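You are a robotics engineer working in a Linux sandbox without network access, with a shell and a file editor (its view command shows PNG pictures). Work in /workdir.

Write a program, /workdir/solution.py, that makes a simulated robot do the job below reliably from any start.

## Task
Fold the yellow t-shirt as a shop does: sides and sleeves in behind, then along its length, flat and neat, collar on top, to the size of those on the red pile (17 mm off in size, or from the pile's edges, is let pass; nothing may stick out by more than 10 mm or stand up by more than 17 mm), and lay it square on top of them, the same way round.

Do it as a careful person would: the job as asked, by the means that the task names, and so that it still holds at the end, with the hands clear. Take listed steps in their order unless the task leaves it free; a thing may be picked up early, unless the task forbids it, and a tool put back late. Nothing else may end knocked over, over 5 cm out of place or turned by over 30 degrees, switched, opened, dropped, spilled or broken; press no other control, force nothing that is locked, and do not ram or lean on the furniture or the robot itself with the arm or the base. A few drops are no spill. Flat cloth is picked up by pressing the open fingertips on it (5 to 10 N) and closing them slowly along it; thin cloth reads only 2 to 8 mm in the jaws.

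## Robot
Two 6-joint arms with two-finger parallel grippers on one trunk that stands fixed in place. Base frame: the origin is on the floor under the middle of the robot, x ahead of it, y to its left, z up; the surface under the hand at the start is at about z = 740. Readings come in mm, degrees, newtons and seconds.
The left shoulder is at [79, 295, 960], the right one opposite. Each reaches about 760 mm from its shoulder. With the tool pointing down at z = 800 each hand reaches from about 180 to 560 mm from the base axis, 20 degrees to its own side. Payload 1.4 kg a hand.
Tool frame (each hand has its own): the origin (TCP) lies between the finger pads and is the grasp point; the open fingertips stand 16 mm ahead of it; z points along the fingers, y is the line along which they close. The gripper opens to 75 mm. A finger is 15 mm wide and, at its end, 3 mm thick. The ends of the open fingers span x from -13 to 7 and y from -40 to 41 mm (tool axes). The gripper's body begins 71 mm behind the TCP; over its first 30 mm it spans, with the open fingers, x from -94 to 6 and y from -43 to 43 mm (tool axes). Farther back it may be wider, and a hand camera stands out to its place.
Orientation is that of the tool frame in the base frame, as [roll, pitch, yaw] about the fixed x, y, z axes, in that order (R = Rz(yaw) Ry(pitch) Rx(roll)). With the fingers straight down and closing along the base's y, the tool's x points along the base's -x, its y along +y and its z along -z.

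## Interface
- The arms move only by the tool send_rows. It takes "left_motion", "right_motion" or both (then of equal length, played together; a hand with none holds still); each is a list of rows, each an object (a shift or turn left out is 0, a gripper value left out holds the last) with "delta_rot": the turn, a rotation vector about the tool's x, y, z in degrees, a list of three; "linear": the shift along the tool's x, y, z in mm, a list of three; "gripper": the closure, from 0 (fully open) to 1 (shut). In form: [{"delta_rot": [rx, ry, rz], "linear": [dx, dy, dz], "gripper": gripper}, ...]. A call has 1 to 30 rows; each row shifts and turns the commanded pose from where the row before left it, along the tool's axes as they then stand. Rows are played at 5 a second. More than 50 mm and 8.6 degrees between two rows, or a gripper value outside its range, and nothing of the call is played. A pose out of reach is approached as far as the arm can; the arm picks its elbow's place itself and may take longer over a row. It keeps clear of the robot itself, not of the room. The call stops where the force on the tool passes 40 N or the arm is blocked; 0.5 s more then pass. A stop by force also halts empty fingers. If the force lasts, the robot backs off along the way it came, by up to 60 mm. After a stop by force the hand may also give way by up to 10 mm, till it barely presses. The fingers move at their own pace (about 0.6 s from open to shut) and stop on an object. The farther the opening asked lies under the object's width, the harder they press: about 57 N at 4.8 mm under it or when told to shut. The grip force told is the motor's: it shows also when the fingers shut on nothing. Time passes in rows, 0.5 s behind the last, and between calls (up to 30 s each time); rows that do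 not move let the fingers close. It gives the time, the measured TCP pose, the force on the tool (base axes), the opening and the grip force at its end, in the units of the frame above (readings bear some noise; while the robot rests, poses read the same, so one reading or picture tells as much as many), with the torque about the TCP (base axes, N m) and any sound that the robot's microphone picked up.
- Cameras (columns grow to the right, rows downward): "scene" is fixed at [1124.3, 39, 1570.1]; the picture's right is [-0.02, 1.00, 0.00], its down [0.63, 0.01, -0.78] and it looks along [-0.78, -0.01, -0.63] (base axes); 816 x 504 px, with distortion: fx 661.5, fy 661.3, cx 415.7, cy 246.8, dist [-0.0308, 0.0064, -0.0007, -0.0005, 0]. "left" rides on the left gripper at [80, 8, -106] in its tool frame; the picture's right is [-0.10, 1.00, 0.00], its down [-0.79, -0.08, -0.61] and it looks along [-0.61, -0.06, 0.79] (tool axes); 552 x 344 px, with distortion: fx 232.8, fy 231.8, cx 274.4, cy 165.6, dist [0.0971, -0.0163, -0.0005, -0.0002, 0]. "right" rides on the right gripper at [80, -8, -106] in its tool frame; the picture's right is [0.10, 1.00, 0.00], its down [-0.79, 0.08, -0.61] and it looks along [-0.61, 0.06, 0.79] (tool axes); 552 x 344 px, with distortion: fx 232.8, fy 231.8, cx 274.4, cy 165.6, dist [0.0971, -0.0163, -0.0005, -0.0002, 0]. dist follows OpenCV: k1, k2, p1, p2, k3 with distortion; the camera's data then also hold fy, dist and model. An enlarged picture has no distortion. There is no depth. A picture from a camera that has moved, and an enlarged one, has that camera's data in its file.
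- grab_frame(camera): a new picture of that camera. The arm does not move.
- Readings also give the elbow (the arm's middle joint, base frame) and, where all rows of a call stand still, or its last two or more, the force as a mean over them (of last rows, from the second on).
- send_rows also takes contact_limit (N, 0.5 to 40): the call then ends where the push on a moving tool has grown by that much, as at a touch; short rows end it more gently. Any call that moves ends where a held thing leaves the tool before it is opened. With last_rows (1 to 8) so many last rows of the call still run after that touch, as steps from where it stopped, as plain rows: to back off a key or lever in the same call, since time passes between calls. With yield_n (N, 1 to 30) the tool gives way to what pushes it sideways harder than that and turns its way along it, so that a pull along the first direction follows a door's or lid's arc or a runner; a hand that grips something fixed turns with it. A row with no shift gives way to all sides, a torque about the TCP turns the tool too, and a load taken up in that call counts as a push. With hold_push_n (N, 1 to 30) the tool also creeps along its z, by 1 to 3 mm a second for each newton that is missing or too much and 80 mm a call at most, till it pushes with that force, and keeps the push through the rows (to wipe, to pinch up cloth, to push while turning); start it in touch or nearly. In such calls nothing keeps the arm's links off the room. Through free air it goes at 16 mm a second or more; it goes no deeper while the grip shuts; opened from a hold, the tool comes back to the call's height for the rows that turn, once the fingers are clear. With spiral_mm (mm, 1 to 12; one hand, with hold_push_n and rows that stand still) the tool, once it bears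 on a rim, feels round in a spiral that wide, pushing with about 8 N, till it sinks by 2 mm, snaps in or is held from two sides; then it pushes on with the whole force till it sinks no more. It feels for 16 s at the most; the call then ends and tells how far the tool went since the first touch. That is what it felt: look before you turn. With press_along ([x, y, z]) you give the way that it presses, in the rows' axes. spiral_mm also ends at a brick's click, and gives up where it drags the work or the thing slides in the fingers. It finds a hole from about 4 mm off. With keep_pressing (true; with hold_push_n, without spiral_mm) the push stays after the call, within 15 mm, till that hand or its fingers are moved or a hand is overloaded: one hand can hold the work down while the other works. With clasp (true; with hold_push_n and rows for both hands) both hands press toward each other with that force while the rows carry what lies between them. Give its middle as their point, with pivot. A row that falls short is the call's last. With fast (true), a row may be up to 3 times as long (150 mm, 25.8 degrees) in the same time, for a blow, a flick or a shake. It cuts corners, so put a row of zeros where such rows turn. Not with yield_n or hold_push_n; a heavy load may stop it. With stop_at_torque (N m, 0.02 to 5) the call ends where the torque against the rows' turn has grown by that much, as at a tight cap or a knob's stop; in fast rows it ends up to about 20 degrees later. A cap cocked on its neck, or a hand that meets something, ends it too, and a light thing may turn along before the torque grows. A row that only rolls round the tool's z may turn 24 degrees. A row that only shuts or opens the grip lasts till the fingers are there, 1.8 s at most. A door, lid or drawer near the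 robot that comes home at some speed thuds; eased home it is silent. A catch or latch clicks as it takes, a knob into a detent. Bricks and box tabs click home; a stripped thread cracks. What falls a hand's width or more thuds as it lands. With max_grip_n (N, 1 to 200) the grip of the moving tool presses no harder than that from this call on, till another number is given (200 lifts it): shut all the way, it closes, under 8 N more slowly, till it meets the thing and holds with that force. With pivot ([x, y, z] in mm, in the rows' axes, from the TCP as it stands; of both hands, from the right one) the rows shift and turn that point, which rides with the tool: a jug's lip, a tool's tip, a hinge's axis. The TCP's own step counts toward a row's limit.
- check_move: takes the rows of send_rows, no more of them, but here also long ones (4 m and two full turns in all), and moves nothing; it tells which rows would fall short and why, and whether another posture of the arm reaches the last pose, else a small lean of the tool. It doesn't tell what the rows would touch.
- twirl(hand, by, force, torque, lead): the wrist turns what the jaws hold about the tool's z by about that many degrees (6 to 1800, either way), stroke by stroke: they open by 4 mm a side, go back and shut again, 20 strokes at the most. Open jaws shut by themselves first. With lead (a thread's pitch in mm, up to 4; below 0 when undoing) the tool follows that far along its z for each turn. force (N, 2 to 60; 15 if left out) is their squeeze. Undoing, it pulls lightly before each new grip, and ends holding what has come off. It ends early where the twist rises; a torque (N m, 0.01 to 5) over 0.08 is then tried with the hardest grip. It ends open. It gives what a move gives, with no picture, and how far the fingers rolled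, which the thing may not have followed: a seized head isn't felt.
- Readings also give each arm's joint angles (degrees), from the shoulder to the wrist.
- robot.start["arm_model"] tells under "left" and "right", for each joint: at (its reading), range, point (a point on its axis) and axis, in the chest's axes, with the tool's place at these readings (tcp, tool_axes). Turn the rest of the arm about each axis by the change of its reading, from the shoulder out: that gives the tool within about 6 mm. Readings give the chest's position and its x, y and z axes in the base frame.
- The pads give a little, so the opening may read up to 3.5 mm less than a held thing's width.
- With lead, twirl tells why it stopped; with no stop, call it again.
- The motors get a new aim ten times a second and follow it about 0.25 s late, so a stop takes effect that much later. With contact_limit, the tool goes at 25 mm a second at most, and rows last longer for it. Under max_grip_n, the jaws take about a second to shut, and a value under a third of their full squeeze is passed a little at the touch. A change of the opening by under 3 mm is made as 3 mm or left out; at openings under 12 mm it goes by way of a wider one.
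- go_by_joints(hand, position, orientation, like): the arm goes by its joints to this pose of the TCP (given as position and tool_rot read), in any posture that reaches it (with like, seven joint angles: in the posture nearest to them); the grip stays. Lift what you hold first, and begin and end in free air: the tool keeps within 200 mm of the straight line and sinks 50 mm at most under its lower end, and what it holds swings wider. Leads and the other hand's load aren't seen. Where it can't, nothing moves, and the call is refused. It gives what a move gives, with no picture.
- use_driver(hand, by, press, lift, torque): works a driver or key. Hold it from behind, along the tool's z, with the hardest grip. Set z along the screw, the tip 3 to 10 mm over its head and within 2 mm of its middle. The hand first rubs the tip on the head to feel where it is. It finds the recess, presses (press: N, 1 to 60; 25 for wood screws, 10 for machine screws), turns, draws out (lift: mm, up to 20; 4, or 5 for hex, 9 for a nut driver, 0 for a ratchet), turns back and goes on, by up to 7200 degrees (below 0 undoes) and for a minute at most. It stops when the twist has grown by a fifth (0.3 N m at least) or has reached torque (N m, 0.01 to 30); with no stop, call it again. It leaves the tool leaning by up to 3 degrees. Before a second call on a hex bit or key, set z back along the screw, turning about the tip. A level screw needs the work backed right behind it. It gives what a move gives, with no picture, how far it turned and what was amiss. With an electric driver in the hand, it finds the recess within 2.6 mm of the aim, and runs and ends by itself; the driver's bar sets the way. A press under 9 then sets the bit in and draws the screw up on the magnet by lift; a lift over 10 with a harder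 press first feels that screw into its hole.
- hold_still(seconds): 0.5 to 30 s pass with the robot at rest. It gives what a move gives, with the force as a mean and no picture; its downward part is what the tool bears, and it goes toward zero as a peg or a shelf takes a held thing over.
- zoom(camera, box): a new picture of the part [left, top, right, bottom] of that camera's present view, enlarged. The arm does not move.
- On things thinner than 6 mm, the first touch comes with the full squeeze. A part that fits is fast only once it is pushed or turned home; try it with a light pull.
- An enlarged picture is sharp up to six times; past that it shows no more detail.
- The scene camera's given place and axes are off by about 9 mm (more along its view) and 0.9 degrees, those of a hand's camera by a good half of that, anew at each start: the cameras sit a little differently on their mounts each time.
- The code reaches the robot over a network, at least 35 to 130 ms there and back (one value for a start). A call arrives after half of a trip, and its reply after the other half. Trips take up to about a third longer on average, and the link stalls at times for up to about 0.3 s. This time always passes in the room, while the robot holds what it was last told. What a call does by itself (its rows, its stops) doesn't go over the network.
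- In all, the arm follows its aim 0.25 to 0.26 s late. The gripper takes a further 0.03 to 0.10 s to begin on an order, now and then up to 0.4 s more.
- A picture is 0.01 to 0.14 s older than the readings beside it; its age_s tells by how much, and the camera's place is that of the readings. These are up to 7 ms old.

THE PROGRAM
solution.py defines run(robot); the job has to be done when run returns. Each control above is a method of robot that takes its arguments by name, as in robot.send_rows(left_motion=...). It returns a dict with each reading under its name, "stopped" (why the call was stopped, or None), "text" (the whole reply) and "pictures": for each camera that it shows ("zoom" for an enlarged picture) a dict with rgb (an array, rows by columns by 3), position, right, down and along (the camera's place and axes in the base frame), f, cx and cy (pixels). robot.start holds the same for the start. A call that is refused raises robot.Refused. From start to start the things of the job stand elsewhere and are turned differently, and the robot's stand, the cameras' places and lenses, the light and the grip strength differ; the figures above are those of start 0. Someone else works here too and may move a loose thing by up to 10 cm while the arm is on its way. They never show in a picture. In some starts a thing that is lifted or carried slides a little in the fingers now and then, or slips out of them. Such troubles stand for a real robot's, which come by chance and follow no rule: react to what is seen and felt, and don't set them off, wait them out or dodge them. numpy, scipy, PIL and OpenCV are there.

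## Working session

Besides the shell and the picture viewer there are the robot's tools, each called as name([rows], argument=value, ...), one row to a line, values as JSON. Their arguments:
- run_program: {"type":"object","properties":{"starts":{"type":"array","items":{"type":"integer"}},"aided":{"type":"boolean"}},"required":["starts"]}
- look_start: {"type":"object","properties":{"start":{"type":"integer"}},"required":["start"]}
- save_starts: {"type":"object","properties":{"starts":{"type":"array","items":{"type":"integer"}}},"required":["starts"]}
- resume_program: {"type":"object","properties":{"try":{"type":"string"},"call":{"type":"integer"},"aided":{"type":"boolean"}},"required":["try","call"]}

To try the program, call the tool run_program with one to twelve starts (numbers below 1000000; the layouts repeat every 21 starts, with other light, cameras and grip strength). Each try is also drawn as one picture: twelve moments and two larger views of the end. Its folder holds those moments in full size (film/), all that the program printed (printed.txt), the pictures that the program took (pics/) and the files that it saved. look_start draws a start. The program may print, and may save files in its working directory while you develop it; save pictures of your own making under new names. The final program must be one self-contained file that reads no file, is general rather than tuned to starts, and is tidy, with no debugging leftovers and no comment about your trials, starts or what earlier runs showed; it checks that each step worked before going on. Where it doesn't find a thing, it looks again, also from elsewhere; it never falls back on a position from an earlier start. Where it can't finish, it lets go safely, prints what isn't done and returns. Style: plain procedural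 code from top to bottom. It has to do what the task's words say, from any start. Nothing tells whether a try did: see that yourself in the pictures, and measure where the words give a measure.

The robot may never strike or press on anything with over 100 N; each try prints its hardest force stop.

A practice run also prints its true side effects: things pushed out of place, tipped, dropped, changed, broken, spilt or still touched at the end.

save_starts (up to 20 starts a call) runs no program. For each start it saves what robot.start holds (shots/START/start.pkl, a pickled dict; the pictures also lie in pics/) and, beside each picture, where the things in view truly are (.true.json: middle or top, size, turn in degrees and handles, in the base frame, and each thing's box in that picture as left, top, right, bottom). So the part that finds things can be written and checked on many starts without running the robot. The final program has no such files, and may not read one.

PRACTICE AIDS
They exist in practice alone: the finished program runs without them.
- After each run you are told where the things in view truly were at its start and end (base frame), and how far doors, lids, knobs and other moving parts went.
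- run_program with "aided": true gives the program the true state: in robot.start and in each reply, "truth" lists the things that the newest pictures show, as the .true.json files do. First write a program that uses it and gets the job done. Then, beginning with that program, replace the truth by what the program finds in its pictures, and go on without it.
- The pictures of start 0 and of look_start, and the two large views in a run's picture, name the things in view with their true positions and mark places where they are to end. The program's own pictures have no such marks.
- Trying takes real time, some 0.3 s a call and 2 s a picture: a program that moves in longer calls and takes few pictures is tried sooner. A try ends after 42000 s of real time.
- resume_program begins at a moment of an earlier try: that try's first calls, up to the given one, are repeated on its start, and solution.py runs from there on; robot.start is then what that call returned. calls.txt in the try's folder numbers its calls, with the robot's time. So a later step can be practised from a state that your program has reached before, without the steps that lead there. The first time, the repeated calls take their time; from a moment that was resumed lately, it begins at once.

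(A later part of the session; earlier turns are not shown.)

```bash
cd /workdir/dev; cat parts/p3_hands.py
```

```text
# ---------------------------------------------------------------- where the hands can work

UNFIT = 100.0                                            # the strain of a posture that can't be taken
EASY = 6.5                                               # the most strain for a move that has to be exact


def off_box(points, low, high):
    """Distance from points to a box, below 0 inside."""
    outside = np.maximum(low - points, points - high)
    return length(np.maximum(outside, 0)) + np.minimum(outside.max(-1), 0)


def off_pile(bot, points):
    return off_box(from_table(bot.pile.pose, points), -bot.pile.size / 2, bot.pile.size / 2)


def off_platform(points):
    return off_box(points, PLATFORM[0, :2], PLATFORM[1, :2])


def lying_room(bot, points):
    """How far points lie inside the part of the table that is free and can be seen."""
    return np.minimum(np.minimum(table_room(bot, points) + 10, off_pile(bot, points) - 10), off_platform(points) + 20)


def pinching_room(bot, hand, points, jaws=None):
    """How far points lie inside the part of the table where a hand can pinch, with its jaws near a bearing if one is given."""
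    way = points - bot.arms[hand].root[:2]
    reach = 662 if jaws is None else 545 + 1.3 * np.minimum(np.abs(wrap(bearing(way) - jaws, 180)) + 25, 90)
    return np.min([reach - length(way), off_platform(points) - 40, table_room(bot, points) - 20, off_pile(bot, points) - 35], 0)


def laying_room(bot, hand, points):
    """How far points lie inside the part of the table where a hand can put cloth down."""
    radius = length(points - bot.arms[hand].root[:2])
    return np.min([720 - radius, off_platform(points) - 40, off_pile(bot, points) - 35], 0)


def lifting_room(bot, hand, tips):
    return np.minimum(765 - length(tips - bot.arms[hand].root), length(tips[..., :2] - bot.arms[hand].root[:2]) - 190)


def pair_room(bot, places):
    """Roughly the room between the arms with their hands at these places, by hand; below 0 where they meet or cross."""
    if len(places) < 2:
        return np.array([np.inf])
    rooms = []
    for hand in HANDS:
        root = bot.arms[hand].root[:2]
        way, other = places[hand] - root, places[OTHER[hand]] - root
        along = np.clip((other * way).sum(-1) / length(way) ** 2, 0, 1)[..., None]
        behind = SIDE[hand] * wrap(bearing(other) - bearing(way)) > 0
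        rooms.append(np.where(behind, -1, 1) * length(other - along * way))
    return np.where(np.maximum(*rooms) > 0, np.abs(rooms).min(0), -50) - 115


def ease(*rooms):
    """One figure for several margins, each given for a few points: the less, the easier."""
    return sum((np.exp(-np.maximum(room, 0) / 25) + np.maximum(-room, 0) / 4).sum(tuple(range(1, room.ndim))) for room in rooms)


def pinching_cost(bot, hands, poses, grips, jaws):
    """How hard it is for one hand to pinch, or for two at once; the grips and the bearing of the jaws are given in the frame of each pose."""
    places = dict(zip(hands, np.moveaxis(placed(poses, grips), 1, 0)))
    return ease(pair_room(bot, places),
                *(pinching_room(bot, hand, places[hand], None if jaws is None else poses[:, 2] + jaws) for hand in places))


def all_poses(bot):
    """Places on the table near the arms, each with every bearing, that of the pile among them."""
    poses = np.mgrid[0:860:20, -840:841:20, 0:360:7.5].reshape(3, -1).T + [0, 0, bot.pile.pose[2] % 7.5]
    return poses[(table_room(bot, poses[:, :2]) > 0) & (np.max([laying_room(bot, hand, poses[:, :2]) for hand in HANDS], 0) > -20)]


def best_few(poses, cost, count):
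    """Indices of the cheapest poses that differ clearly from each other."""
    chosen = []
    for i in np.argsort(cost)[:100 * count]:
        if (length(poses[chosen, :2] - poses[i, :2]) + 3 * np.abs(wrap(poses[chosen, 2] - poses[i, 2])) > 45).all():
            chosen.append(i)
    return chosen[:count]


# ---------------------------------------------------------------- postures for a move

THINNEST = 0.8                                           # the least opening at which the jaws hold cloth
PINCH_LEANS = np.array([-35.0, -25, -15, 0, 10, 20, 28, 35, 40, 44])
# Ways to hold a hand that carries cloth: its lean away from the shoulder, its lean sideways and its roll.
STANCES = np.array(list(itertools.product(range(-30, 121, 15), range(-60, 61, 20), range(-120, 121, 15))), float)


def crowding(gap):
    return 3 * np.exp(-np.maximum(gap, 0) / 15) + (gap < 7) * (UNFIT - gap / 3)


def strain(bot, hand, q, others=None):
    """How ill postures suit an arm, by the room left to its joints and around its links."""
    arm = bot.arms[hand]
    balls = arm_balls(arm, q)
    gap = room_around(balls, np.where(off_pile(bot, balls[..., :2]) < BALL_RADII, bot.pile.top, bot.table_z))
    if others is not None:
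        gap = np.minimum(gap, room_between(balls, others) - 16)
    room = joint_room(arm, q)
    return 3 * np.exp(-np.maximum(room, 0) / 7) + (room < 2) * (UNFIT - room) + crowding(gap)


def touching_postures(bot, hand, places, jaws, leans, tilt=(0, 0, 0)):
    """Postures with both fingertips on a level at these places, the jaws along these bearings; or tilted from there by a rotation vector."""
    tips = places + 7 * np.abs(np.sin(np.radians(leans)))[..., None] * [0, 0, 1]
    q = joints_for(bot.arms[hand], tips, twist(tilt) @ pointing_down(jaws + 90, leans))
    return q, 0.5 * (leans / 40) ** 2 + 0.3 * (q[..., 5] / 90) ** 2


def stance_tools(arm, tips, stances):
    lean, sideways, roll = np.moveaxis(stances, -1, 0)
    return turn(2, bearing(tips - arm.root)) @ (turn(1, 180 - lean) @ turn(0, sideways) @ turn(2, roll))


def turn_about_vertical(tools, first):
    m = tools @ first.T
    return np.degrees(np.arctan2(m[..., 1, 0] - m[..., 0, 1], m[..., 0, 0] + m[..., 1, 1]))


def plan_hand(bot, hand, tips, jaws, turns, slack, dip, others):
    """Postures that pinch at the first of these places of the tip and go through the rest, and how far they miss what is wanted.

    The jaws should close along the bearing `jaws`, and then turn by `turns`. The two figures in `slack` tell
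    by how many degrees each may be missed. At the pinch the jaws dip toward that bearing by `dip` degrees.
    Near the table the fingers should point down.
    """
    arm = bot.arms[hand]
    heights = tips[:, 2] - tips[[0, -1], 2].max()
    slacks = slack[1] * (1 + np.maximum(heights, 0) / 150)
    miss, leans = (x.ravel() for x in np.meshgrid(np.arange(0, 360, 10.0), PINCH_LEANS))
    q, cost = touching_postures(bot, hand, tips[0], jaws + miss, leans, np.r_[dip * heading(jaws + 90), 0])
    rolls = q[:, 5:] + SIDE[hand] * (turns - wrap(bearing(tips - arm.root) - bearing(tips[0] - arm.root)))
    misses = (wrap(miss, 180) / slack[0]) ** 2
    best = np.argmin(cost + misses + strain(bot, hand, q, None if others is None else others[0])
                     + (np.maximum(np.abs(rolls) - 100, 0) / slacks).max(1) ** 2)
    start, first = q[best], tip_pose(arm, q[best])[1]

    tips, others = tips[1:], None if others is None else others[1:]
    tools = stance_tools(arm, tips[:, None], STANCES)
    q = joints_for(arm, tips[:, None], tools)
    costs = (strain(bot, hand, q, None if others is None else others[:, None])
             + tools[..., 2, 2] * (0.4 + 2.5 * np.exp(-np.maximum(heights[1:, None], 0) / 60))
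             + (wrap(turn_about_vertical(tools, first) - turns[1:, None]) / slacks[1:, None]) ** 2)
    kept = np.argsort(costs, 1)[:, :200]
    total, last, links = np.zeros(1), start[None], []
    for postures, cost, keep in zip(q, costs, kept):
        steps = total + (((postures[keep, None] - last) / 30) ** 2).sum(-1)
        links.append(steps.argmin(1))
        total, last = steps.min(1) + cost[keep], postures[keep]
    chosen = [total.argmin()]
    for link in links[:0:-1]:
        chosen.insert(0, link[chosen[0]])
    stances = STANCES[kept[np.arange(len(tips)), chosen]]
    rough, smooth = (joints_for(arm, tips, stance_tools(arm, tips, s))
                     for s in (stances, ndimage.gaussian_filter1d(stances, 0.8, axis=0, mode="nearest")))
    path = np.vstack([start, np.where(strain(bot, hand, smooth, others)[:, None] < UNFIT - 3, smooth, rough)])
    twisted = wrap(turn_about_vertical(tip_pose(arm, path[-1])[1], first) - turns[-1])
    return path, misses[best] + 0.5 * (twisted / slack[1]) ** 2


def plan_move(bot, tracks, jaws, turns, slack, combs=None, dip=0.0):
    """A move for one or two hands: each pinches at the start of its track, carries along it, opens and combs on.

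    `tracks`, `jaws` and `combs` are given by hand; see plan_hand for the rest.
    """
    tracks = {hand: np.vstack([track, track[-1] + np.outer([0.5, 1], combs[hand] if combs else np.zeros(3))])
              for hand, track in tracks.items()}
    count = len(next(iter(tracks.values())))
    turns = np.r_[turns, [turns[-1]] * 2]
    balls = {hand: None if hand in tracks else arm_balls(bot.arms[hand], np.tile(PARKED, (count, 1))) for hand in HANDS}
    paths, misses = {}, {}
    for hand in list(tracks) * len(tracks):
        paths[hand], misses[hand] = plan_hand(bot, hand, tracks[hand], jaws[hand], turns, slack, dip, balls[OTHER[hand]])
        balls[hand] = arm_balls(bot.arms[hand], paths[hand])
    total = sum(misses[hand] + strain(bot, hand, paths[hand], balls[OTHER[hand]]).max() for hand in paths)
    return SimpleNamespace(paths=paths, strain=total, opening=36.0, force=7.0, thinnest=THINNEST, speeds=220.0,
                           follows=np.zeros((2, 2)), trim=None, then=None, neck=None, face_up=None)


def easiest(moves):
    return min(moves, key=lambda move: move.strain)


def plan_draw(bot, starts, ends, level, jaws, swing):
    """The move that pinches the cloth's edge at one or two places on a level and draws it a short way, turning by `swing`."""
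    share, heights = np.array([0, 0, 0.3, 0.7, 1, 1]), np.array([0, 16, 24, 24, 18, 12])
    tracks = [at_height(start + share[:, None] * (end - start), level + heights) for start, end in zip(starts, ends)]
    move = easiest(plan_move(bot, dict(zip(hands, tracks)), dict.fromkeys(hands, jaws), swing * share, (20, 10)) for hands in (HANDS, HANDS[::-1]))
    move.follows, move.speeds = np.eye(2), 120.0
    return move


def shifted(bot, hand, q, shift):
    tip, tool = tip_pose(bot.arms[hand], q)
    return joints_for(bot.arms[hand], tip + shift, tool)


def backed_off(bot, postures, heights):
    """For each hand's posture the postures that raise it by these heights, drawn back along its fingers as far as the arms need."""
    options, costs, balls = {}, {}, {}
    share = np.linspace(0, 1, 5)[:, None, None]
    for hand in HANDS:
        options[hand], costs[hand] = PARKED[None, None], np.zeros(1)
        if hand in postures:
            fingers = tip_pose(bot.arms[hand], postures[hand])[1][:, 2]
            ways = (1 - share) * [0, 0, 1] + share * fingers / min(fingers[2], -0.6)
            options[hand] = shifted(bot, hand, postures[hand], np.array(heights, float)[:, None] * ways)
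            costs[hand] = strain(bot, hand, options[hand]).mean(1) + share.ravel()
        balls[hand] = arm_balls(bot.arms[hand], options[hand])
    total = costs["left"][:, None] + costs["right"] + crowding(room_between(balls["left"][:, None], balls["right"]) - 16).mean(-1)
    best = dict(zip(HANDS, np.unravel_index(total.argmin(), total.shape)))
    return {hand: list(options[hand][best[hand]]) for hand in postures}


# ---------------------------------------------------------------- pinching and carrying

def holding(bot, hand, thinnest=THINNEST):
    return thinnest < bot.reply[hand + "_gripper_width"] < 25


def come_down(bot, paths, heights, opening):
    """Bring the hands above the starts of their paths; a hand with none goes out of the way.

    Gives the postures at these heights through which they go on down, or None if they didn't get there.
    """
    ways = backed_off(bot, {hand: path[0] for hand, path in paths.items()}, (120, *heights))
    for _ in range(2):
        arrived = travel(bot, {hand: ways[hand][0] if hand in ways else PARKED for hand in HANDS}, opening)
        regain_aim(bot)
        if arrived:
            return {hand: way[1:] for hand, way in ways.items()}


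def pinch(bot, move):
    """Press the open fingertips on the cloth and close them slowly. Tells whether all hands hold cloth."""
    ways = come_down(bot, move.paths, (30, 4), move.opening)
    if not ways:
        return False
    for hand, path in move.paths.items():
        ways[hand] += [pushing(bot.arms[hand], path[0], [0, 0, -force]) for force in move.force + np.r_[-4, 0.15 * np.arange(-3, 4)]]
    return (play(bot, ways, [None] * 5 + [*between(move.opening, 13, 3), 0], np.r_[260, [130] * 9])
            and all(holding(bot, hand, move.thinnest) for hand in ways))


def let_go(bot, combs):
    """Open the fingers, comb on through the postures given for each hand, and lift the hands off the cloth."""
    regain_aim(bot)
    paths = {hand: [shifted(bot, hand, joints_aimed(bot, hand), [0, 0, z]) for z in (0.5, 0)] + list(comb) for hand, comb in combs.items()}
    lifts = backed_off(bot, {hand: path[-1] for hand, path in paths.items()}, (25, 75, 140))
    slow = max(len(path) for path in paths.values()) + 1
    play(bot, {hand: paths[hand] + lifts[hand] for hand in paths}, [32], np.r_[[140] * slow, 300, 450])


def onto_marks(bot, marks):
    """The shifts that bring the hands to their marks."""
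    return {hand: np.clip(mark - tip_now(bot, hand), -15, 15) for hand, mark in marks.items()}


def carry_out(bot, move):
    """Pinch, carry and let go. Tells whether the cloth stayed in the fingers all the way.

    Where a hand has pinched a little off its mark, its track ends off by the matrix `move.follows` times as much.
    Before the hands let go, `move.trim(bot, marks)`, if given, tells how they still have to shift.
    """
    dev_move(bot, move)  #DEV
    if not pinch(bot, move):
        dev_note(bot, "missed", move)  #DEV
        let_go(bot, {hand: [] for hand in move.paths})
        return False
    dev_note(bot, "got", move)  #DEV
    paths = {}
    for hand, path in move.paths.items():
        off = (tip_now(bot, hand) - tip_pose(bot.arms[hand], path[0])[0])[:2]
        paths[hand] = shifted(bot, hand, path[1:], at_height(between(off, move.follows @ off, len(path) - 1), 0))
    marks = {hand: tip_pose(bot.arms[hand], path[-3])[0] for hand, path in paths.items()}
    done = (play(bot, {hand: path[:-2] for hand, path in paths.items()}, speed=move.speeds)
            and all(holding(bot, hand) for hand in paths))
    dev_note(bot, "laid" if done else "lost", move)  #DEV
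    if not done and any(holding(bot, hand) for hand in paths):
        regain_aim(bot)
        reached = sum(length(tip_pose(bot.arms[hand], path[:-3])[0] - tip_now(bot, hand)) for hand, path in paths.items()).argmin()
        play(bot, {hand: path[reached + 1:-2] for hand, path in paths.items()})
    for _ in range(2 if done and move.trim else 0):
        shifts = move.trim(bot, marks)
        dev_say("   trim", shifts, {h: tip_now(bot, h) - m for h, m in marks.items()})  #DEV
        trimmed = {hand: shifted(bot, hand, path[-3:], shifts[hand]) for hand, path in paths.items()}
        balls = [arm_balls(bot.arms[hand], trimmed.get(hand, PARKED)) for hand in HANDS]
        if max(length(shift) for shift in shifts.values()) < 6 or room_between(*balls).min() < 12:
            break
        paths = trimmed
        if not play(bot, {hand: path[:1] for hand, path in paths.items()}, speed=110):
            break
    dev_trimmed(bot, move, marks, done)  #DEV
    let_go(bot, {hand: path[-2:] if done else [] for hand, path in paths.items()})
    return done


# ---------------------------------------------------------------- sliding the shirt to where the arms can work

SLIDE_FORCE = 5.0


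def sliding_postures(bot, hand, track, angles):
    """A few ways, each with its strain, to keep the open fingertips on cloth that moves along a track and turns by these angles."""
    leans = np.arange(-35, 51, 2.5)
    jaws = np.arange(0, 360, 15.0)[:, None, None] + angles[:, None]
    q, cost = touching_postures(bot, hand, at_height(track[:, None], bot.table_z + 4), jaws, leans)
    cost = cost + strain(bot, hand, q)
    pick = np.round(ndimage.gaussian_filter1d(cost.argmin(2).astype(float), 0.8, axis=1, mode="nearest")).astype(int)
    q, cost = np.take_along_axis(q, pick[..., None, None], 2)[:, :, 0], np.take_along_axis(cost, pick[..., None], 2)[..., 0]
    cost = cost.max(1) + UNFIT * (np.abs(np.diff(q, axis=1)).max((1, 2)) > 60)
    return [(cost[i], q[i]) for i in np.argsort(cost)[:6]]


def buckling(cloth, area, points, left, right, ways):
    """The risk that cloth buckles when it is slid by pairs of these points, with its own points going these ways.

    Cloth that lies ahead of a fingertip is pushed, and an end that hangs beyond both of them is bent.
    """
    arms = cloth - points[:, None]
    pushed = np.maximum((arms * ways).sum(-1), 0) ** 2
    pushed = np.sqrt(np.where(length(arms)[left] < length(arms)[right], pushed[left], pushed[right]).mean(1))
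    moments = (arms[..., 0] * ways[:, 1] - arms[..., 1] * ways[:, 0]) * 6 * np.ptp(cloth[:, 0]) ** 2 / area
    front, back = (np.abs((moments * (end * arms[..., 0] > 0)).mean(1)) for end in (1, -1))
    bent = np.where(points[left, 0] > points[right, 0], np.maximum(front[left], back[right]), np.maximum(back[left], front[right]))
    return 4 * ((pushed / 60) ** 6 + (bent / 600) ** 2)


def places_to_press(bot, shirt, poses):
    """Choices of hands and of points in the shirt's frame by which it can be drawn through these poses, the cheapest first.

    A pack goes by one hand. Larger cloth needs two, unless it can trail behind one, which pulls off its middle to turn it.
    """
    cloth = from_table(poses[0], shirt.points[::223])
    middle = to_table(poses[-1], cloth.mean(0))
    if np.ptp(cloth, axis=0).max() < 300:
        return [((hand,), from_table(poses[-1], [middle + offset * unit(bot.arms[hand].root[:2] - middle)]), offset / 20)
                for offset in (0, 40) for hand in HANDS]
    points = np.mgrid[-450:450:22, -264:265:22].reshape(2, -1).T.astype(float)
    points = points[map_value(shirt.distance, to_table(poses[0], points)) < -46]
    tracks = np.moveaxis(placed(poses, points), 1, 0)
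    reach = {hand: 3 * ease(pinching_room(bot, hand, tracks) - 15) / len(poses) for hand in HANDS}
    left, right = (x.ravel() for x in np.indices((len(points),) * 2))
    cost = ((180 / (length(points[left] - points[right]) + 1)) ** 4 + reach["left"][left] + reach["right"][right]
            + 3 * ease(pair_room(bot, {"left": tracks[left], "right": tracks[right]}) - 15) / len(poses))
    left, right, cost = (x[np.argsort(cost)[:1200]] for x in (left, right, cost))
    way, area = length(to_table(poses[-1], cloth) - to_table(poses[0], cloth)).mean(), len(shirt.points) * CELL ** 2
    softness = min(area / 105000, 1) ** 4
    for before, after in (poses[:2], poses[-2:]):
        ways = unit(from_table(before, to_table(after, cloth)) - cloth)
        cost += softness * buckling(cloth, area, points, left, right, ways) * min(way / 120, 1) / 2
    choices = [(HANDS, points[[left[i], right[i]]], cost[i]) for i in np.argsort(cost)[[0, 3, 9, 20]]]
    swing, shift = poses[-1, 2] - poses[0, 2], from_table(poses[0], middle) - cloth.mean(0)
    ahead, aside = from_table(np.r_[cloth.mean(0), bearing(shift) - swing / 2], points).T
    aside += np.radians(swing) * length(cloth - cloth.mean(0)).mean() ** 2 / (length(shift) + 10)
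    for hand in HANDS:
        cost = 5 + (softness * swing / 10) ** 2 + (aside / 20) ** 2 + ((ahead.max() - ahead) / 50) ** 2 + reach[hand]
        choices.append(((hand,), points[[cost.argmin()]], cost.min()))
    return sorted(choices, key=lambda choice: choice[2])[:4]


def sketch_slide(bot, shirt, pose, goal, share):
    """The poses through which the shirt slides this share of the way to a goal, its middle going straight, and the places to press.

    It turns the way round that costs less; the cost comes first.
    """
    middle = from_table(pose, shirt.points.mean(0))
    first, swing = moved(pose, *middle), wrap(goal[2] - pose[2])
    sketches = [(np.inf, None, [])]
    for swing in [swing, swing - 360 * np.sign(swing)][:1 + (abs(swing) > 140)]:
        step = share * np.r_[to_table(goal, middle) - first[:2], swing]
        poses = moved(np.linspace(first, first + step, int(max(length(step[:2]) / 35, abs(step[2]) / 9, 2)) + 2), *-middle)
        rooms = lying_room(bot, placed(poses, from_table(pose, shirt.outline[::8]))).min(1)
        if rooms.min() > min(rooms[0], rooms[-1], 0) - 8:
            choices = places_to_press(bot, shirt, poses)
            sketches.append((choices[0][2], poses, choices))
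    return min(sketches, key=lambda sketch: sketch[0])


def plan_slide(bot, poses, choices):
    """The move that presses on the shirt by the best of these choices and slides it through these poses."""
    best = SimpleNamespace(cost=np.inf)
    for hands, points, extra in choices:
        tracks = np.moveaxis(placed(poses, points), 1, 0)
        for choice in itertools.product(*(sliding_postures(bot, hand, track, poses[:, 2]) for hand, track in zip(hands, tracks))):
            paths = {hand: q for hand, (_, q) in zip(hands, choice)}
            gap = room_between(*(arm_balls(bot.arms[hand], paths.get(hand, PARKED)) for hand in HANDS)).min()
            total = sum(cost for cost, _ in choice) + crowding(gap - 16)
            if total < 7 and total / 2 + extra < best.cost:
                best = SimpleNamespace(kind="slide", strain=total, cost=total / 2 + extra, paths=paths, goal=poses[-1], then=None)
        if best.cost < extra + 1.3:
            break
    return best


def slide(bot, move):
    """Press the open fingertips on the cloth and draw it along. Tells whether the hands got there."""
    dev_move(bot, move)  #DEV
    ways = come_down(bot, move.paths, (40, 12), FULL_OPENING)
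    if not ways:
        return False
    for hand, q in move.paths.items():
        ahead = unit(np.gradient(tip_pose(bot.arms[hand], q)[0] * [1, 1, 0], axis=0))
        ahead[0] = 0
        ways[hand] += [q[0], *pushing(bot.arms[hand], q, SLIDE_FORCE * (0.4 * ahead[:, None] - [0, 0, 1]))]
    done = play(bot, ways, speed=np.r_[260, 130, 130, 130, [200] * (len(q) - 1)])
    dev_note(bot, "slid", move)  #DEV
    regain_aim(bot)
    play(bot, backed_off(bot, {hand: joints_now(bot, hand) for hand in ways}, (1, 30, 110)), speed=np.array([200, 200, 400]))
    return done


def plan_way(bot, shirt, pose, cost_at, strain_at, present):
    """The slide toward a pose at which the next move is easy; None if there is none. One that goes only part of the way costs more.

    `cost_at` tells roughly how hard that move is at many poses, and `strain_at` exactly at one; `present` is its strain as things are.
    """
    middle = from_table(pose, shirt.points.mean(0))
    rim = cv2.approxPolyDP(cv2.convexHull(from_table(pose, shirt.outline).astype(np.float32)), 10, True)[:, 0]
    rim = np.vstack([rim, (rim + np.roll(rim, 1, 0)) / 2, (rim + middle) / 2])
    middles = all_poses(bot)
    goals = moved(middles, *-middle)
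    rooms = lying_room(bot, placed(goals, rim)).min(1)
    middles, goals, rooms = (x[rooms > -15] for x in (middles, goals, rooms))
    cost = (cost_at(goals) + ease(rooms) + length(middles[:, :2] - shirt.points.mean(0)) / 250
            + np.abs(wrap(goals[:, 2] - pose[2])) / 60
            + ease(np.max([715 - length(middles[:, :2] - bot.arms[hand].root[:2]) for hand in HANDS], 0)))
    chosen = np.union1d(best_few(middles, cost, 24), best_few(middles, cost + np.abs(wrap(goals[:, 2] - pose[2])) / 3, 8))
    goals, cost = goals[chosen], cost[chosen]
    chosen = np.argsort(cost + np.minimum([sketch_slide(bot, shirt, pose, goal, 1)[0] for goal in goals], 12))[:7]
    strains = np.array([strain_at(goal) for goal in goals[chosen]])
    fit = (strains < max(EASY - 2, strains.min() + 1)) & (strains < max(EASY - 2, present - 4))
    goals, cost = goals[chosen][fit], (cost[chosen] + strains / 4)[fit]
    for share in (1, 0.7, 0.45, 0.25):
        moves = [plan_slide(bot, *sketch_slide(bot, shirt, pose, goal, share)[1:]) for goal in goals]
        totals = cost + [move.cost for move in moves]
        if np.isfinite(totals).any():
            dev_say("make way", pose, "->", goals[totals.argmin()], "share", share, "totals", totals)  #DEV
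            move = moves[totals.argmin()]
            move.cost = max(move.cost, totals.min() - 7) + 8 * (1 - share) ** 0.5
            return move
    return None


def try_move(bot, shirt, pose, *ways):
    """Do the next move in the cheapest of these ways, or slide the shirt to where that is easier.

    Each way is a handicap, a function that prices the move roughly at many poses and one that plans it at a pose. Gives the move
    if it was done, False if it failed and None after a slide; and the pose at which the shirt is then to be looked for.
    """
    best, lowest = None, 6 * EASY
    for handicap, cost_at, plan_at in sorted(ways, key=lambda way: way[0]):
        if handicap < lowest:
            move = plan_at(pose)
            move.cost = 2 * max(move.strain - EASY, (cost_at(pose[None])[0] - EASY - 5) / 3, 0)
            dev_say("try at", pose, "handicap", handicap, "strain %.1f" % move.strain, "rough %.1f" % cost_at(pose[None])[0])  #DEV
            way = move.cost > 0 and plan_way(bot, shirt, pose, cost_at, lambda goal: plan_at(goal).strain, move.strain)
            move = way if way and way.cost < 6 + move.cost else move
            if handicap + move.cost < lowest:
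                best, lowest = move, handicap + move.cost
    if best is None:
        raise Spoilt("the shirt is not folded: the arms can't reach round it")
    if best.kind == "slide":
        slide(bot, best)
        return None, best.goal
    return carry_out(bot, best) and best, pose
```

View /workdir/view/a.png

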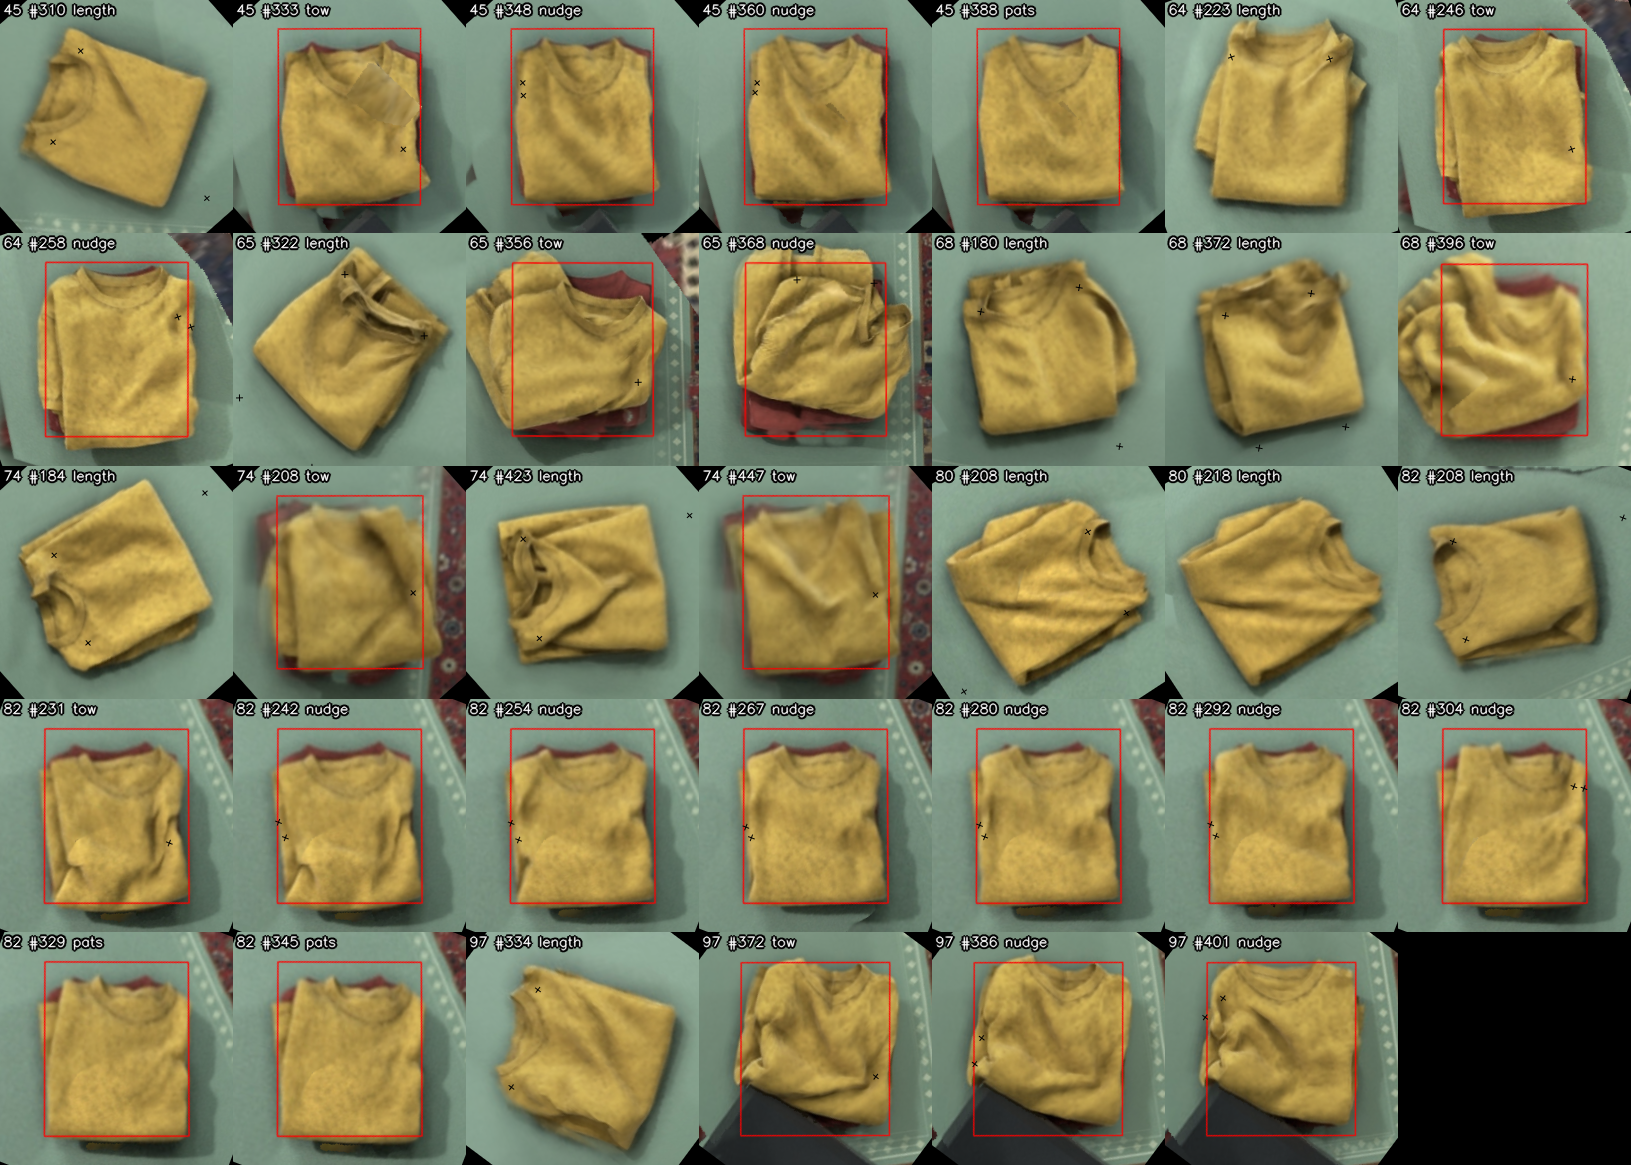

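```bash
cd /workdir/dev; cat parts/p4_spread.py
```

```text
# ---------------------------------------------------------------- spreading the shirt

LONGEST_HANG = 520.0
DRAWS = [(0, 0), (110, 0), (210, 0), (210, -20), (210, 20)]
DRAW_GRIP = np.array([[-45.0, 0]])                       # where cloth that has been laid is pressed to draw it on
TUG_GRIPS = mirrored([-10, 80])                          # on the shoulders, beside the collar


def way_up(first, top, level, hang, count=6):
    """Places through which a hand lifts cloth till it hangs free above `top`, and the share of the way."""
    share = np.linspace(0, 1, count + 1)
    heights = first[2] + 30 + (level + hang + 15 - first[2] - 30) * (1 - (1 - share) ** 1.3)
    return np.vstack([first, at_height(first[:2] + (top - first[:2]) * share[:, None] ** 1.3, heights)]), np.r_[0, share]


def way_down(lay, level, hang, run):
    """Places through which a hand lays hanging cloth out behind it; it draws the cloth at first and ends steeply."""
    share = np.array([0.87, 0.72, 0.56, 0.4, 0.26, 0.13, 0.05, 0])
    return at_height(lay[:2] - run * share[:, None] ** 1.35 * heading(lay[2]), level + 15 + hang * share)


def plan_draw_out(bot, grip, jaws, level):
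    """The move that lifts the shirt at one grip and lays it out in a line, so that its lowest point trails."""
    lays = all_poses(bot)
    lying = [[-x, y] for x in (120, 300, 470) for y in (-90, 90)]
    lays = lays[lying_room(bot, placed(lays, lying)).min(1) > -60]
    tops = moved(lays, -LONGEST_HANG)[:, :2]
    common = ease(lying_room(bot, placed(lays, lying)), off_platform(tops) - 30) + length(tops - grip) / 1500
    for ends in ([[0, 0], [-410, 40]], [[0, 0], [-480, -40]]):
        common += np.min([pinching_cost(bot, hands, lays, ends, None) for hands in (HANDS, HANDS[::-1])], 0) / 2
    options = []
    for hand in HANDS:
        cost = common + ease(laying_room(bot, hand, lays[:, :2]), pinching_room(bot, hand, grip[None]),
                             lifting_room(bot, hand, at_height(tops, bot.table_z + LONGEST_HANG + 15)))
        options += [(cost[i], hand, lays[i], tops[i]) for i in best_few(lays, cost, 3)]
    for _, hand, lay, top in sorted(options, key=lambda option: option[0]):
        track = np.vstack([way_up(at_height(grip, level), top, bot.table_z, LONGEST_HANG)[0],
                           way_down(lay, bot.table_z, LONGEST_HANG, LONGEST_HANG)])
        move = plan_move(bot, {hand: track}, {hand: jaws}, np.zeros(len(track)), (50, 1000))
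        if move.strain < UNFIT - 3:
            move.kind, move.lay, move.lying = "line", lay, to_table(lay, lying + [[20, 0], [-LONGEST_HANG, 0]])
            move.speeds = np.r_[150, [480] * 6, [400] * 5, [260] * 3]
            return move


def swing_to(hands, apart, lays, side):
    """How far the line between two hands turns, without their crossing, from the bearing `apart` to its place in each lay."""
    ahead = 90 * SIDE[hands[0]]
    return wrap(lays[..., 2] + 90 * side - ahead) - wrap(apart - ahead)


def laying_cost(bot, hands, lays, side, cloth):
    """How hard it is for two hands to lay hanging cloth out, the first hand ending on this side (1 left) of each lay."""
    ends, tops = (dict(zip(hands, np.moveaxis(placed(lays, mirrored([x, side * cloth.span / 2])), 1, 0))) for x in (0, -cloth.run))
    cost = ease(pair_room(bot, ends), pair_room(bot, tops))
    for hand in hands:
        cost += ease(710 - length(ends[hand] - bot.arms[hand].root[:2]), off_platform(ends[hand]) - 40, off_pile(bot, ends[hand]) - 35,
                     off_platform(tops[hand]) - 15,
                     lifting_room(bot, hand, at_height(tops[hand], bot.table_z + cloth.hang + 15)) + 10)
    return cost


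def plan_lay(bot, hands, grips, jaws, lay, side, cloth):
    """The move that lifts cloth at two grips and lays it out."""
    apart = grips[0] - grips[1]
    swing = swing_to(hands, bearing(apart), lay, side)
    up, share = way_up(at_height(grips.mean(0), bot.table_z), moved(lay, -cloth.run)[:2], bot.table_z, cloth.hang)
    middles = np.vstack([up, way_down(lay, bot.table_z, cloth.hang, cloth.run)])
    share = np.r_[share, np.ones(len(middles) - len(share))]
    spans = length(apart) + (cloth.span - length(apart)) * share
    halves = at_height(heading(bearing(apart) + swing * share) * spans[:, None] / 2, 0)
    move = plan_move(bot, dict(zip(hands, (middles + halves, middles - halves))), dict(zip(hands, jaws)), swing * share,
                     cloth.slack, dict.fromkeys(hands, np.r_[cloth.comb * heading(lay[2]), 0]))
    move.speeds = np.r_[150, [min(cloth.hang + 60, 380)] * (len(middles) - 5), [200] * 3]
    return move


def drawn_on(lays, way, swing):
    """The poses of cloth, laid at these poses, that is drawn on so far at an angle to its axis; it turns as a trailer does."""
    return moved(moved(lays, 0, 0, swing), way, 0, -swing * np.exp(-way / 250))


def lay_options(bot, grips, cloth, lying, wanted, way, swing):
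    """The most promising lays after which the cloth is drawn on like this: the cost, the hands, the side and the lay of each.

    Till it is drawn on, its end may lie on the pile or hang a little over the table's rim.
    """
    lays = all_poses(bot)
    trail = placed(lays, np.vstack([lying, mirrored([-cloth.run, 120])]))
    rooms = np.minimum(table_room(bot, trail) + 110, off_platform(trail) + 20) if way else lying_room(bot, trail)
    lays, common = lays[rooms.min(1) > -50], ease(rooms[rooms.min(1) > -50])
    rests = drawn_on(lays, way, swing)
    if way:
        track = np.hstack([placed(poses, DRAW_GRIP) for poses in (lays, rests)])
        common += (4 + way / 60 + abs(swing) / 6 + ease(lying_room(bot, placed(rests, lying)))
                   + np.min([ease(pinching_room(bot, hand, track) - 15) for hand in HANDS], 0))
    options = []
    for side, hands in itertools.product((1, -1), (HANDS, HANDS[::-1])):
        cost = (common + laying_cost(bot, hands, lays, side, cloth) + pinching_cost(bot, hands, np.zeros((1, 3)), grips, None)
                + 0.5 * (swing_to(hands, bearing(grips[0] - grips[1]), lays, side) / 120) ** 2)
        fair = np.flatnonzero(cost < cost.min() + 18)
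        cost = cost[fair] + wanted(rests[fair], side)
        options += [(cost[i], hands, side, lays[fair[i]]) for i in best_few(lays[fair], cost, 4)]
    return sorted(options, key=lambda option: option[0])[:8]


def pinching_strain(bot, grips, jaws):
    return plan_draw(bot, grips, grips, bot.table_z, jaws, 0).strain


def plan_spread(bot, kind, grips, jaws, cloth, lying, wanted):
    """The best move that lifts the shirt at two grips, stretches it and lays it out behind the hands; None if there is none.

    `lying` are points of the cloth in the frame of a lay.
    `wanted(lays, side)` gives the further cost of each lay in which the first grip ends on that side (1 left).
    Where the hands have little room in common, one of them then draws the cloth on.
    """
    if pinching_strain(bot, grips, jaws[0]) > UNFIT - 3:
        return None
    best = None
    for way, swing in cloth.draws:
        if best and best.cost < 12:
            break
        for cost, hands, side, lay in lay_options(bot, grips, cloth, lying, wanted, way, swing):
            if best and best.cost < cost + 1.5:
                break
            move = plan_lay(bot, hands, grips, jaws, lay, side, cloth)
            move.kind, move.side, move.cost, move.lay = kind, side, cost + move.strain / 3, drawn_on(lay, way, swing)
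            move.lying = to_table(move.lay, lying)
            if way:
                poses = np.array([drawn_on(lay, gone, swing) for gone in np.linspace(0, way, 6)])
                move.then = plan_slide(bot, poses, [((hand,), DRAW_GRIP, 0) for hand in HANDS])
                move.cost += move.then.cost / 2
            if move.strain < UNFIT - 3 and move.cost < (best.cost if best else np.inf):
                best = move
    return best


def regrip_cost(bot, poses, grips, jaws=None):
    return np.min([pinching_cost(bot, hands, poses, grips, jaws) for hands in (HANDS, HANDS[::-1])], 0)


def plan_by_ends(bot, shirt, kind, ends, regrips):
    """Spread the shirt by two tips that lie far apart; it should then be easy to pinch at each pair of `regrips`."""
    grips, jaws = zip(*(grip_at_tip(shirt, end) for end in ends))
    cloth = SimpleNamespace(span=max(length(grips[0] - grips[1]) + 30, 450), hang=320, run=335, slack=(50, 70), comb=0, draws=DRAWS[:1])
    lying = np.vstack([mirrored(point) for point in ((10, 250), (10, 80), (-160, 200), (-160, 70), (-310, 140), (-310, 40))])

    def wanted(lays, side):
        return np.mean([np.minimum(regrip_cost(bot, lays, pair), 20) for pair in regrips], 0)

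    return plan_spread(bot, kind, np.array(grips), jaws, cloth, lying, wanted)


def plan_from_line(bot, shirt, lay):
    """Spread a shirt that was laid in a line by its two ends; if one is a cuff, the shoulders come to trail."""
    along = from_table(lay, shirt.outline)[:, 0]
    ends = [tip_near(shirt, shirt.outline[i], 25) for i in (along.argmax(), along.argmin())]
    regrips = [np.multiply(pair, [1, side]) for pair in ([[-175, 165], [-280, -90]], [[-15, 205], [-230, 40]]) for side in (1, -1)]
    return np.ptp(along) > 360 and plan_by_ends(bot, shirt, "ends", ends, regrips)


def plan_from_ends(bot, shirt, lay):
    """Spread a shirt that was laid by two ends anew, by the tip that trailed and by one of them.

    A notch between that tip and the nearer end is an armpit, so that the tip and the farther end are cuffs. Else it is the hem.
    """
    (x, y), blunt = from_table(lay, shirt.outline).T, 100 * cloth_around(shirt, 40)
    tips = [np.argmax(y + 0.3 * x - blunt), np.argmin(x + 1.5 * blunt), np.argmax(0.3 * x - y - blunt)]
    edges = [np.roll(shirt.outline, -first, 0)[:(last - first) % len(x) + 1] for first, last in zip(tips, tips[1:])]
    short, long = sorted(edges, key=lambda edge: length(edge[-1] - edge[0]))
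    if from_table(np.r_[short[0], bearing(short[-1] - short[0])], short)[:, 1].mean() > 6:
        return plan_by_ends(bot, shirt, "cuffs", long[[0, -1]], [mirrored([-290, 130])])
    hem = hem_between(*short[[0, -1]])
    return hem is not None and plan_by_hem(bot, hem, hem_grips(shirt, hem), None)


def shoulder_grips(shirt, pose, farthest):
    """Two places just inside the shoulders, as far from the collar as both run on unfolded."""
    steps, facing = np.arange(7, farthest // 4 + 3), outward(shirt.outline, 4)
    runs = [(length(shirt.outline - to_table(pose, [0, side * 53])).argmin() + side * steps) % len(facing) for side in (1, -1)]
    unfolded = np.all([np.abs(side * wrap(facing[run] - pose[2]) - 33) < 32 for side, run in zip((1, -1), runs)], 0)
    last = max(np.cumprod(unfolded).sum() - 3, 0)
    return np.array([shirt.outline[run[last]] - 14 * heading(facing[run[last]]) for run in runs])


def hem_grips(shirt, pose):
    return to_table(pose, grips_near(shirt, pose, mirrored(HEM_CORNER), 13))


def plan_by_shoulders(bot, pose, grips, face_up):
    """Lay the shirt out flat by grips on its shoulders, if possible face down and where it is easily folded."""
    distance = length(from_table(pose, grips) - mirrored([-13, 47])).mean()
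    x, y = -14 - 0.42 * distance, 50 + 0.9 * distance
    dev_say("shoulders at", x, y, from_table(pose, grips))  #DEV
    cloth = SimpleNamespace(span=max(2 * y, length(grips[0] - grips[1])) + 8, hang=SHIRT_LENGTH + x, run=SHIRT_LENGTH + x + 45,
                            slack=(35, 30), comb=25, draws=DRAWS)

    def wanted(lays, side):
        if face_up != (side < 0):
            return 20 + regrip_cost(bot, lays, mirrored([0, 125]), 0)
        if face_up:
            return regrip_cost(bot, lays, mirrored(HEM_CORNER - [x - 13, 30])) + 0.3 * np.minimum(folding_cost(bot, moved(lays, -x)), 20)
        return folding_cost(bot, moved(lays, -x)) + 0.3 * np.minimum(regrip_cost(bot, lays, TUG_GRIPS - [x - 10, 0]), 10)

    move = plan_spread(bot, "shoulders", grips, [pose[2]] * 2, cloth, LYING - [x, 0], wanted)
    if move:
        move.neck, move.face_up = moved(move.lay, -x)[:2], face_up != (move.side < 0)
    return move


def plan_by_hem(bot, pose, grips, face_up):
    """Lay the shirt out by grips at the corners of its hem: face down if its face is known, else with the shoulders in reach."""
    apart = length(grips[0] - grips[1])
    cloth = SimpleNamespace(span=np.clip(290, apart + 10, apart + 70), hang=415, run=450, slack=(45, 45), comb=25, draws=DRAWS)
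    lying = np.vstack([mirrored(point) for point in ((15, 155), (15, 50), (-130, 160), (-130, 50), (-270, 220), (-270, 70), (-350, 170), (-420, 60))])

    def wanted(lays, side):
        cost = regrip_cost(bot, lays, mirrored([-370, 125]), 0)
        return np.minimum(cost + 8, 0.7 * folding_cost(bot, moved(lays, -417, 0, 180))) if face_up == (side > 0) else cost + (8 if face_up is None else 20)

    move = plan_spread(bot, "hem", grips, [pose[2]] * 2, cloth, lying, wanted)
    if move:
        move.neck, move.face_up = moved(move.lay, -415)[:2], None if face_up is None else face_up != (move.side > 0)
    return move


def plan_tug(bot, shirt, yoke):
    """The short pull at the collar that draws a ridge out of the yoke of a shirt whose body lies flat; else None."""
    pose = flat_pose(bot, shirt, yoke, HEM_RIM, 0)
    if pose is None or off_box(from_table(pose, yoke[:2]), np.array([-70, -40]), np.array([-7, 40])) > 0:
        return None
    for points in (TUG_GRIPS, TUG_GRIPS.mean(0)[None]):
        grips = grips_near(shirt, yoke, points, 11)
        ends = to_table(pose, grips + [8, from_table(pose, yoke[:2])[1] / 2])
        move = plan_draw(bot, to_table(yoke, grips), ends, bot.table_z - 3, yoke[2], 0)
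        move.kind, move.opening, move.lying, move.neck, move.face_up = "tug", 30.0, to_table(pose, LYING), pose[:2], False
        dev_say("tug? strain %.1f" % move.strain, from_table(pose, yoke[:2]))  #DEV
        if move.strain < 4 * EASY:
            return move


def plan_line(bot, shirt, last):
    """The move that draws the shirt out by a cuff, or else by the sharpest tip that a hand can reach."""
    out_of_reach = np.maximum(25 - np.max([pinching_room(bot, hand, shirt.outline) for hand in HANDS], 0), 0)
    cost = cloth_around(shirt, 40) + out_of_reach / 40
    if last and last.kind == "line":
        cost += 0.001 * from_table(last.lay, shirt.outline)[:, 0]
    else:
        cuff = to_table(match_rim(shirt, CUFF_RIM)[0], HALF_SHIRT[5:7])
        cost += 0.004 * length(shirt.outline[:, None] - cuff).min(1)
    for _ in range(5):
        tip = shirt.outline[cost.argmin()]
        grip, jaws = grip_at_tip(shirt, tip)
        move = plan_draw_out(bot, grip, jaws, bot.pile.top if off_pile(bot, grip) < -10 else bot.table_z)
        if move:
            return move
        cost += (length(shirt.outline - tip) < 50) + out_of_reach / 50


def plan_off_pile(bot, shirt):
    """The move that takes the shirt off the pile, if most of it lies there; else None."""
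    if np.mean(off_pile(bot, shirt.points) < 0) < 0.6:
        return None
    rim = np.maximum(off_pile(bot, shirt.points), map_value(shirt.distance, shirt.points))
    distance = np.min([length(shirt.points - bot.arms[hand].root[:2]) for hand in HANDS], 0)
    cost = 5 * np.maximum(rim + 35, 0) + 3 * np.maximum(distance - 630, 0) + length(from_table(bot.pile.pose, shirt.points) - [100, 90])
    return plan_draw_out(bot, shirt.points[cost.argmin()], bot.pile.pose[2], bot.pile.top)


def flat_pose(bot, shirt, pose, part, leeway):
    """The pose of a shirt near the given one if this part of its body and shoulders lies flat, as far as it is on the table; else None."""
    part = part & ((table_room(bot, to_table(pose, SHIRT_RIM)) > 5) | HEM_RIM)
    pose, _ = match_rim(shirt, BODY_RIM & part, pose[2] + np.arange(-36, 37, 3.0))
    gaps = rim_gaps(shirt, pose)[0]
    dev_say("flat?", pose, "gaps body %.0f yoke %.0f" % (gaps[part & BODY_RIM].max(), gaps[part & (RIM_X > -30)].max(initial=-99)))  #DEV
    return pose if gaps[part & (BODY_RIM | (RIM_X > -30))].max() < 15 + leeway else None


def sleeve_tip(shirt, pose, side):
    """The middle of the outermost part of a sleeve, in the shirt's frame."""
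    x, y = from_table(pose, shirt.points).T * [[1], [side]]
    reach = np.max(y, where=x > -270, initial=0)
    return np.array([np.mean(x[(x > -270) & (y > reach - 35)]), side * reach])


def ready_pose(bot, shirt, yoke, leeway):
    """The pose of a shirt, with its neck at `yoke`, that lies flat enough to be folded; else None."""
    pose = flat_pose(bot, shirt, yoke, True, leeway)
    if pose is None or length(pose[:2] - yoke[:2]) > 22 + leeway:
        return None
    dev_say("sleeves", [sleeve_tip(shirt, pose, side) for side in (1, -1)], "neck", from_table(pose, yoke[:2]))  #DEV
    return pose if min(side * sleeve_tip(shirt, pose, side)[1] for side in (1, -1)) > 172 - 2 * leeway else None


def plan_reach(bot, shirt, pose, grips, face_up):
    """The slide that brings two grips well within reach of the hands, if they aren't; else None. The shirt lies at this pose."""
    def strain_at(goal):
        return pinching_strain(bot, to_table(goal, own) - [12, 0], goal[2]) / 2

    own = from_table(pose, grips)
    move = (pinching_strain(bot, grips, pose[2]) > UNFIT - 3
            and plan_way(bot, shirt, pose, lambda poses: regrip_cost(bot, poses, own, 0), strain_at, UNFIT / 2))
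    dev_say("reach?", move and move.cost)  #DEV
    if move:
        move.lay, move.neck, move.face_up = move.goal, move.goal[:2], face_up
        move.lying = to_table(move.goal, from_table(pose, shirt.outline[::20]))
        return move


def plan_next_lay(bot, shirt, yoke, hem, face_up, moves):
    """The better of the lays by the shoulders and by the hem after these kinds of moves, or a slide that makes way for one."""
    def price(move):
        again = moves[-1:] == [move.kind] and bool(move.face_up) == bool(face_up)
        return move.cost + {"shoulders": 0, "hem": 3, "slide": 22}[move.kind] + 8 * again

    holds = []
    if yoke is not None and moves.count("shoulders") < 3:
        holds.append((plan_by_shoulders, yoke, shoulder_grips(shirt, yoke, 80 if face_up else 124)))
    if hem is not None and moves.count("hem") < 3:
        holds.append((plan_by_hem, hem, hem_grips(shirt, hem)))
    options = list(filter(None, (plan(bot, pose, grips, face_up) for plan, pose, grips in holds)))
    dev_say("lays", [(move.kind, round(price(move))) for move in options])  #DEV
    if min(map(price, options), default=np.inf) > 26 and moves[-3:] != ["slide"] * 3:
        options += filter(None, (plan_reach(bot, shirt, pose, grips, face_up) for _, pose, grips in holds))
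    return min(options, default=None, key=price)


def spread(bot):
    """Work on the shirt till it lies flat and face down; gives it and its pose."""
    shirt, last, moves = find_shirt(bot, None, 8), None, []
    while bot.reply["time_s"] < PATIENCE:
        move, kind = plan_off_pile(bot, shirt), last and last.kind
        if not move and len(shirt.points) * CELL ** 2 > 65000:
            yoke, hem, face_up = find_yoke(shirt, last and last.neck), find_hem(shirt), last and last.face_up
            if yoke is None and hem is not None and table_room(bot, hem[:2]) < 10 and has_chest(shirt, hem):
                yoke = hem
            if yoke is not None:
                face_up = shows_front(bot, shirt, yoke, bot.table_z + 3)
            if yoke is not None and not face_up:
                move = moves.count("tug") < 3 and moves[-2:] != ["tug"] * 2 and plan_tug(bot, shirt, yoke)
                pose = None if move else ready_pose(bot, shirt, yoke, 1.5 * max(len(moves) - 4, 0))
                if pose is not None:
                    return shirt, pose
            if hem is None and kind in ("shoulders", "cuffs", "slide"):
                hem = trailing_hem(shirt, last.lay)
            move = move or plan_next_lay(bot, shirt, yoke, hem, face_up, moves)
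        if not move and kind in ("line", "ends"):
            move = (plan_from_line if kind == "line" else plan_from_ends)(bot, shirt, last.lay)
        move = move or plan_line(bot, shirt, last)
        if not move:
            raise GiveUp("the shirt is not spread out: no hand can lift it")
        last = move if (slide if move.kind == "slide" else carry_out)(bot, move) else None
        if last and last.then:
            slide(bot, last.then)
        moves = [] if move.kind == "line" else moves + [move.kind]
        shirt = find_shirt(bot, move.lying if last else np.vstack([move.lying, shirt.outline[::20]]))
    raise GiveUp("the shirt is not spread out")
```

```bash
cd /workdir/dev; cat show4.py; ./py show4.py 032 71 45 63 97 cols=11; echo
```

```text
"""show4.py run [starts] : the spreading phases"""
from dbg import *
import glob,os
from show import draw
from multiprocessing import Pool
opt=dict(a.split('=') for a in sys.argv[2:] if '=' in a); S=[a for a in sys.argv[2:] if '=' not in a]; N=int(opt.get('cols',12)); size=int(opt.get('size',660)); res=float(opt.get('res',4.))
runs=[f'{sys.argv[1]}_start{s}' for s in S] or sorted((os.path.basename(p) for p in glob.glob(f'/workdir/runs/{sys.argv[1]}_*')),key=lambda r:int(r.split('start')[1]))
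def one(r):
    L=[l for l in looks(r) if l[0].split()[0] in('line','ends','shoulders','hem','tug','cuffs','open','corner') and l[3]['marks']]
    row=[(draw(*l,size,res),f"{r.split('start')[1]} #{l[3]['n']} {l[0][:5]}") for l in L]
    return row+[(row[0][0]*0,'')]*(-len(row)%N)
with Pool(2) as p: R=sum(p.map(one,runs),[])
sheet([a for a,_ in R],'/workdir/view/a.png',N,labels=[b for _,b in R])
```

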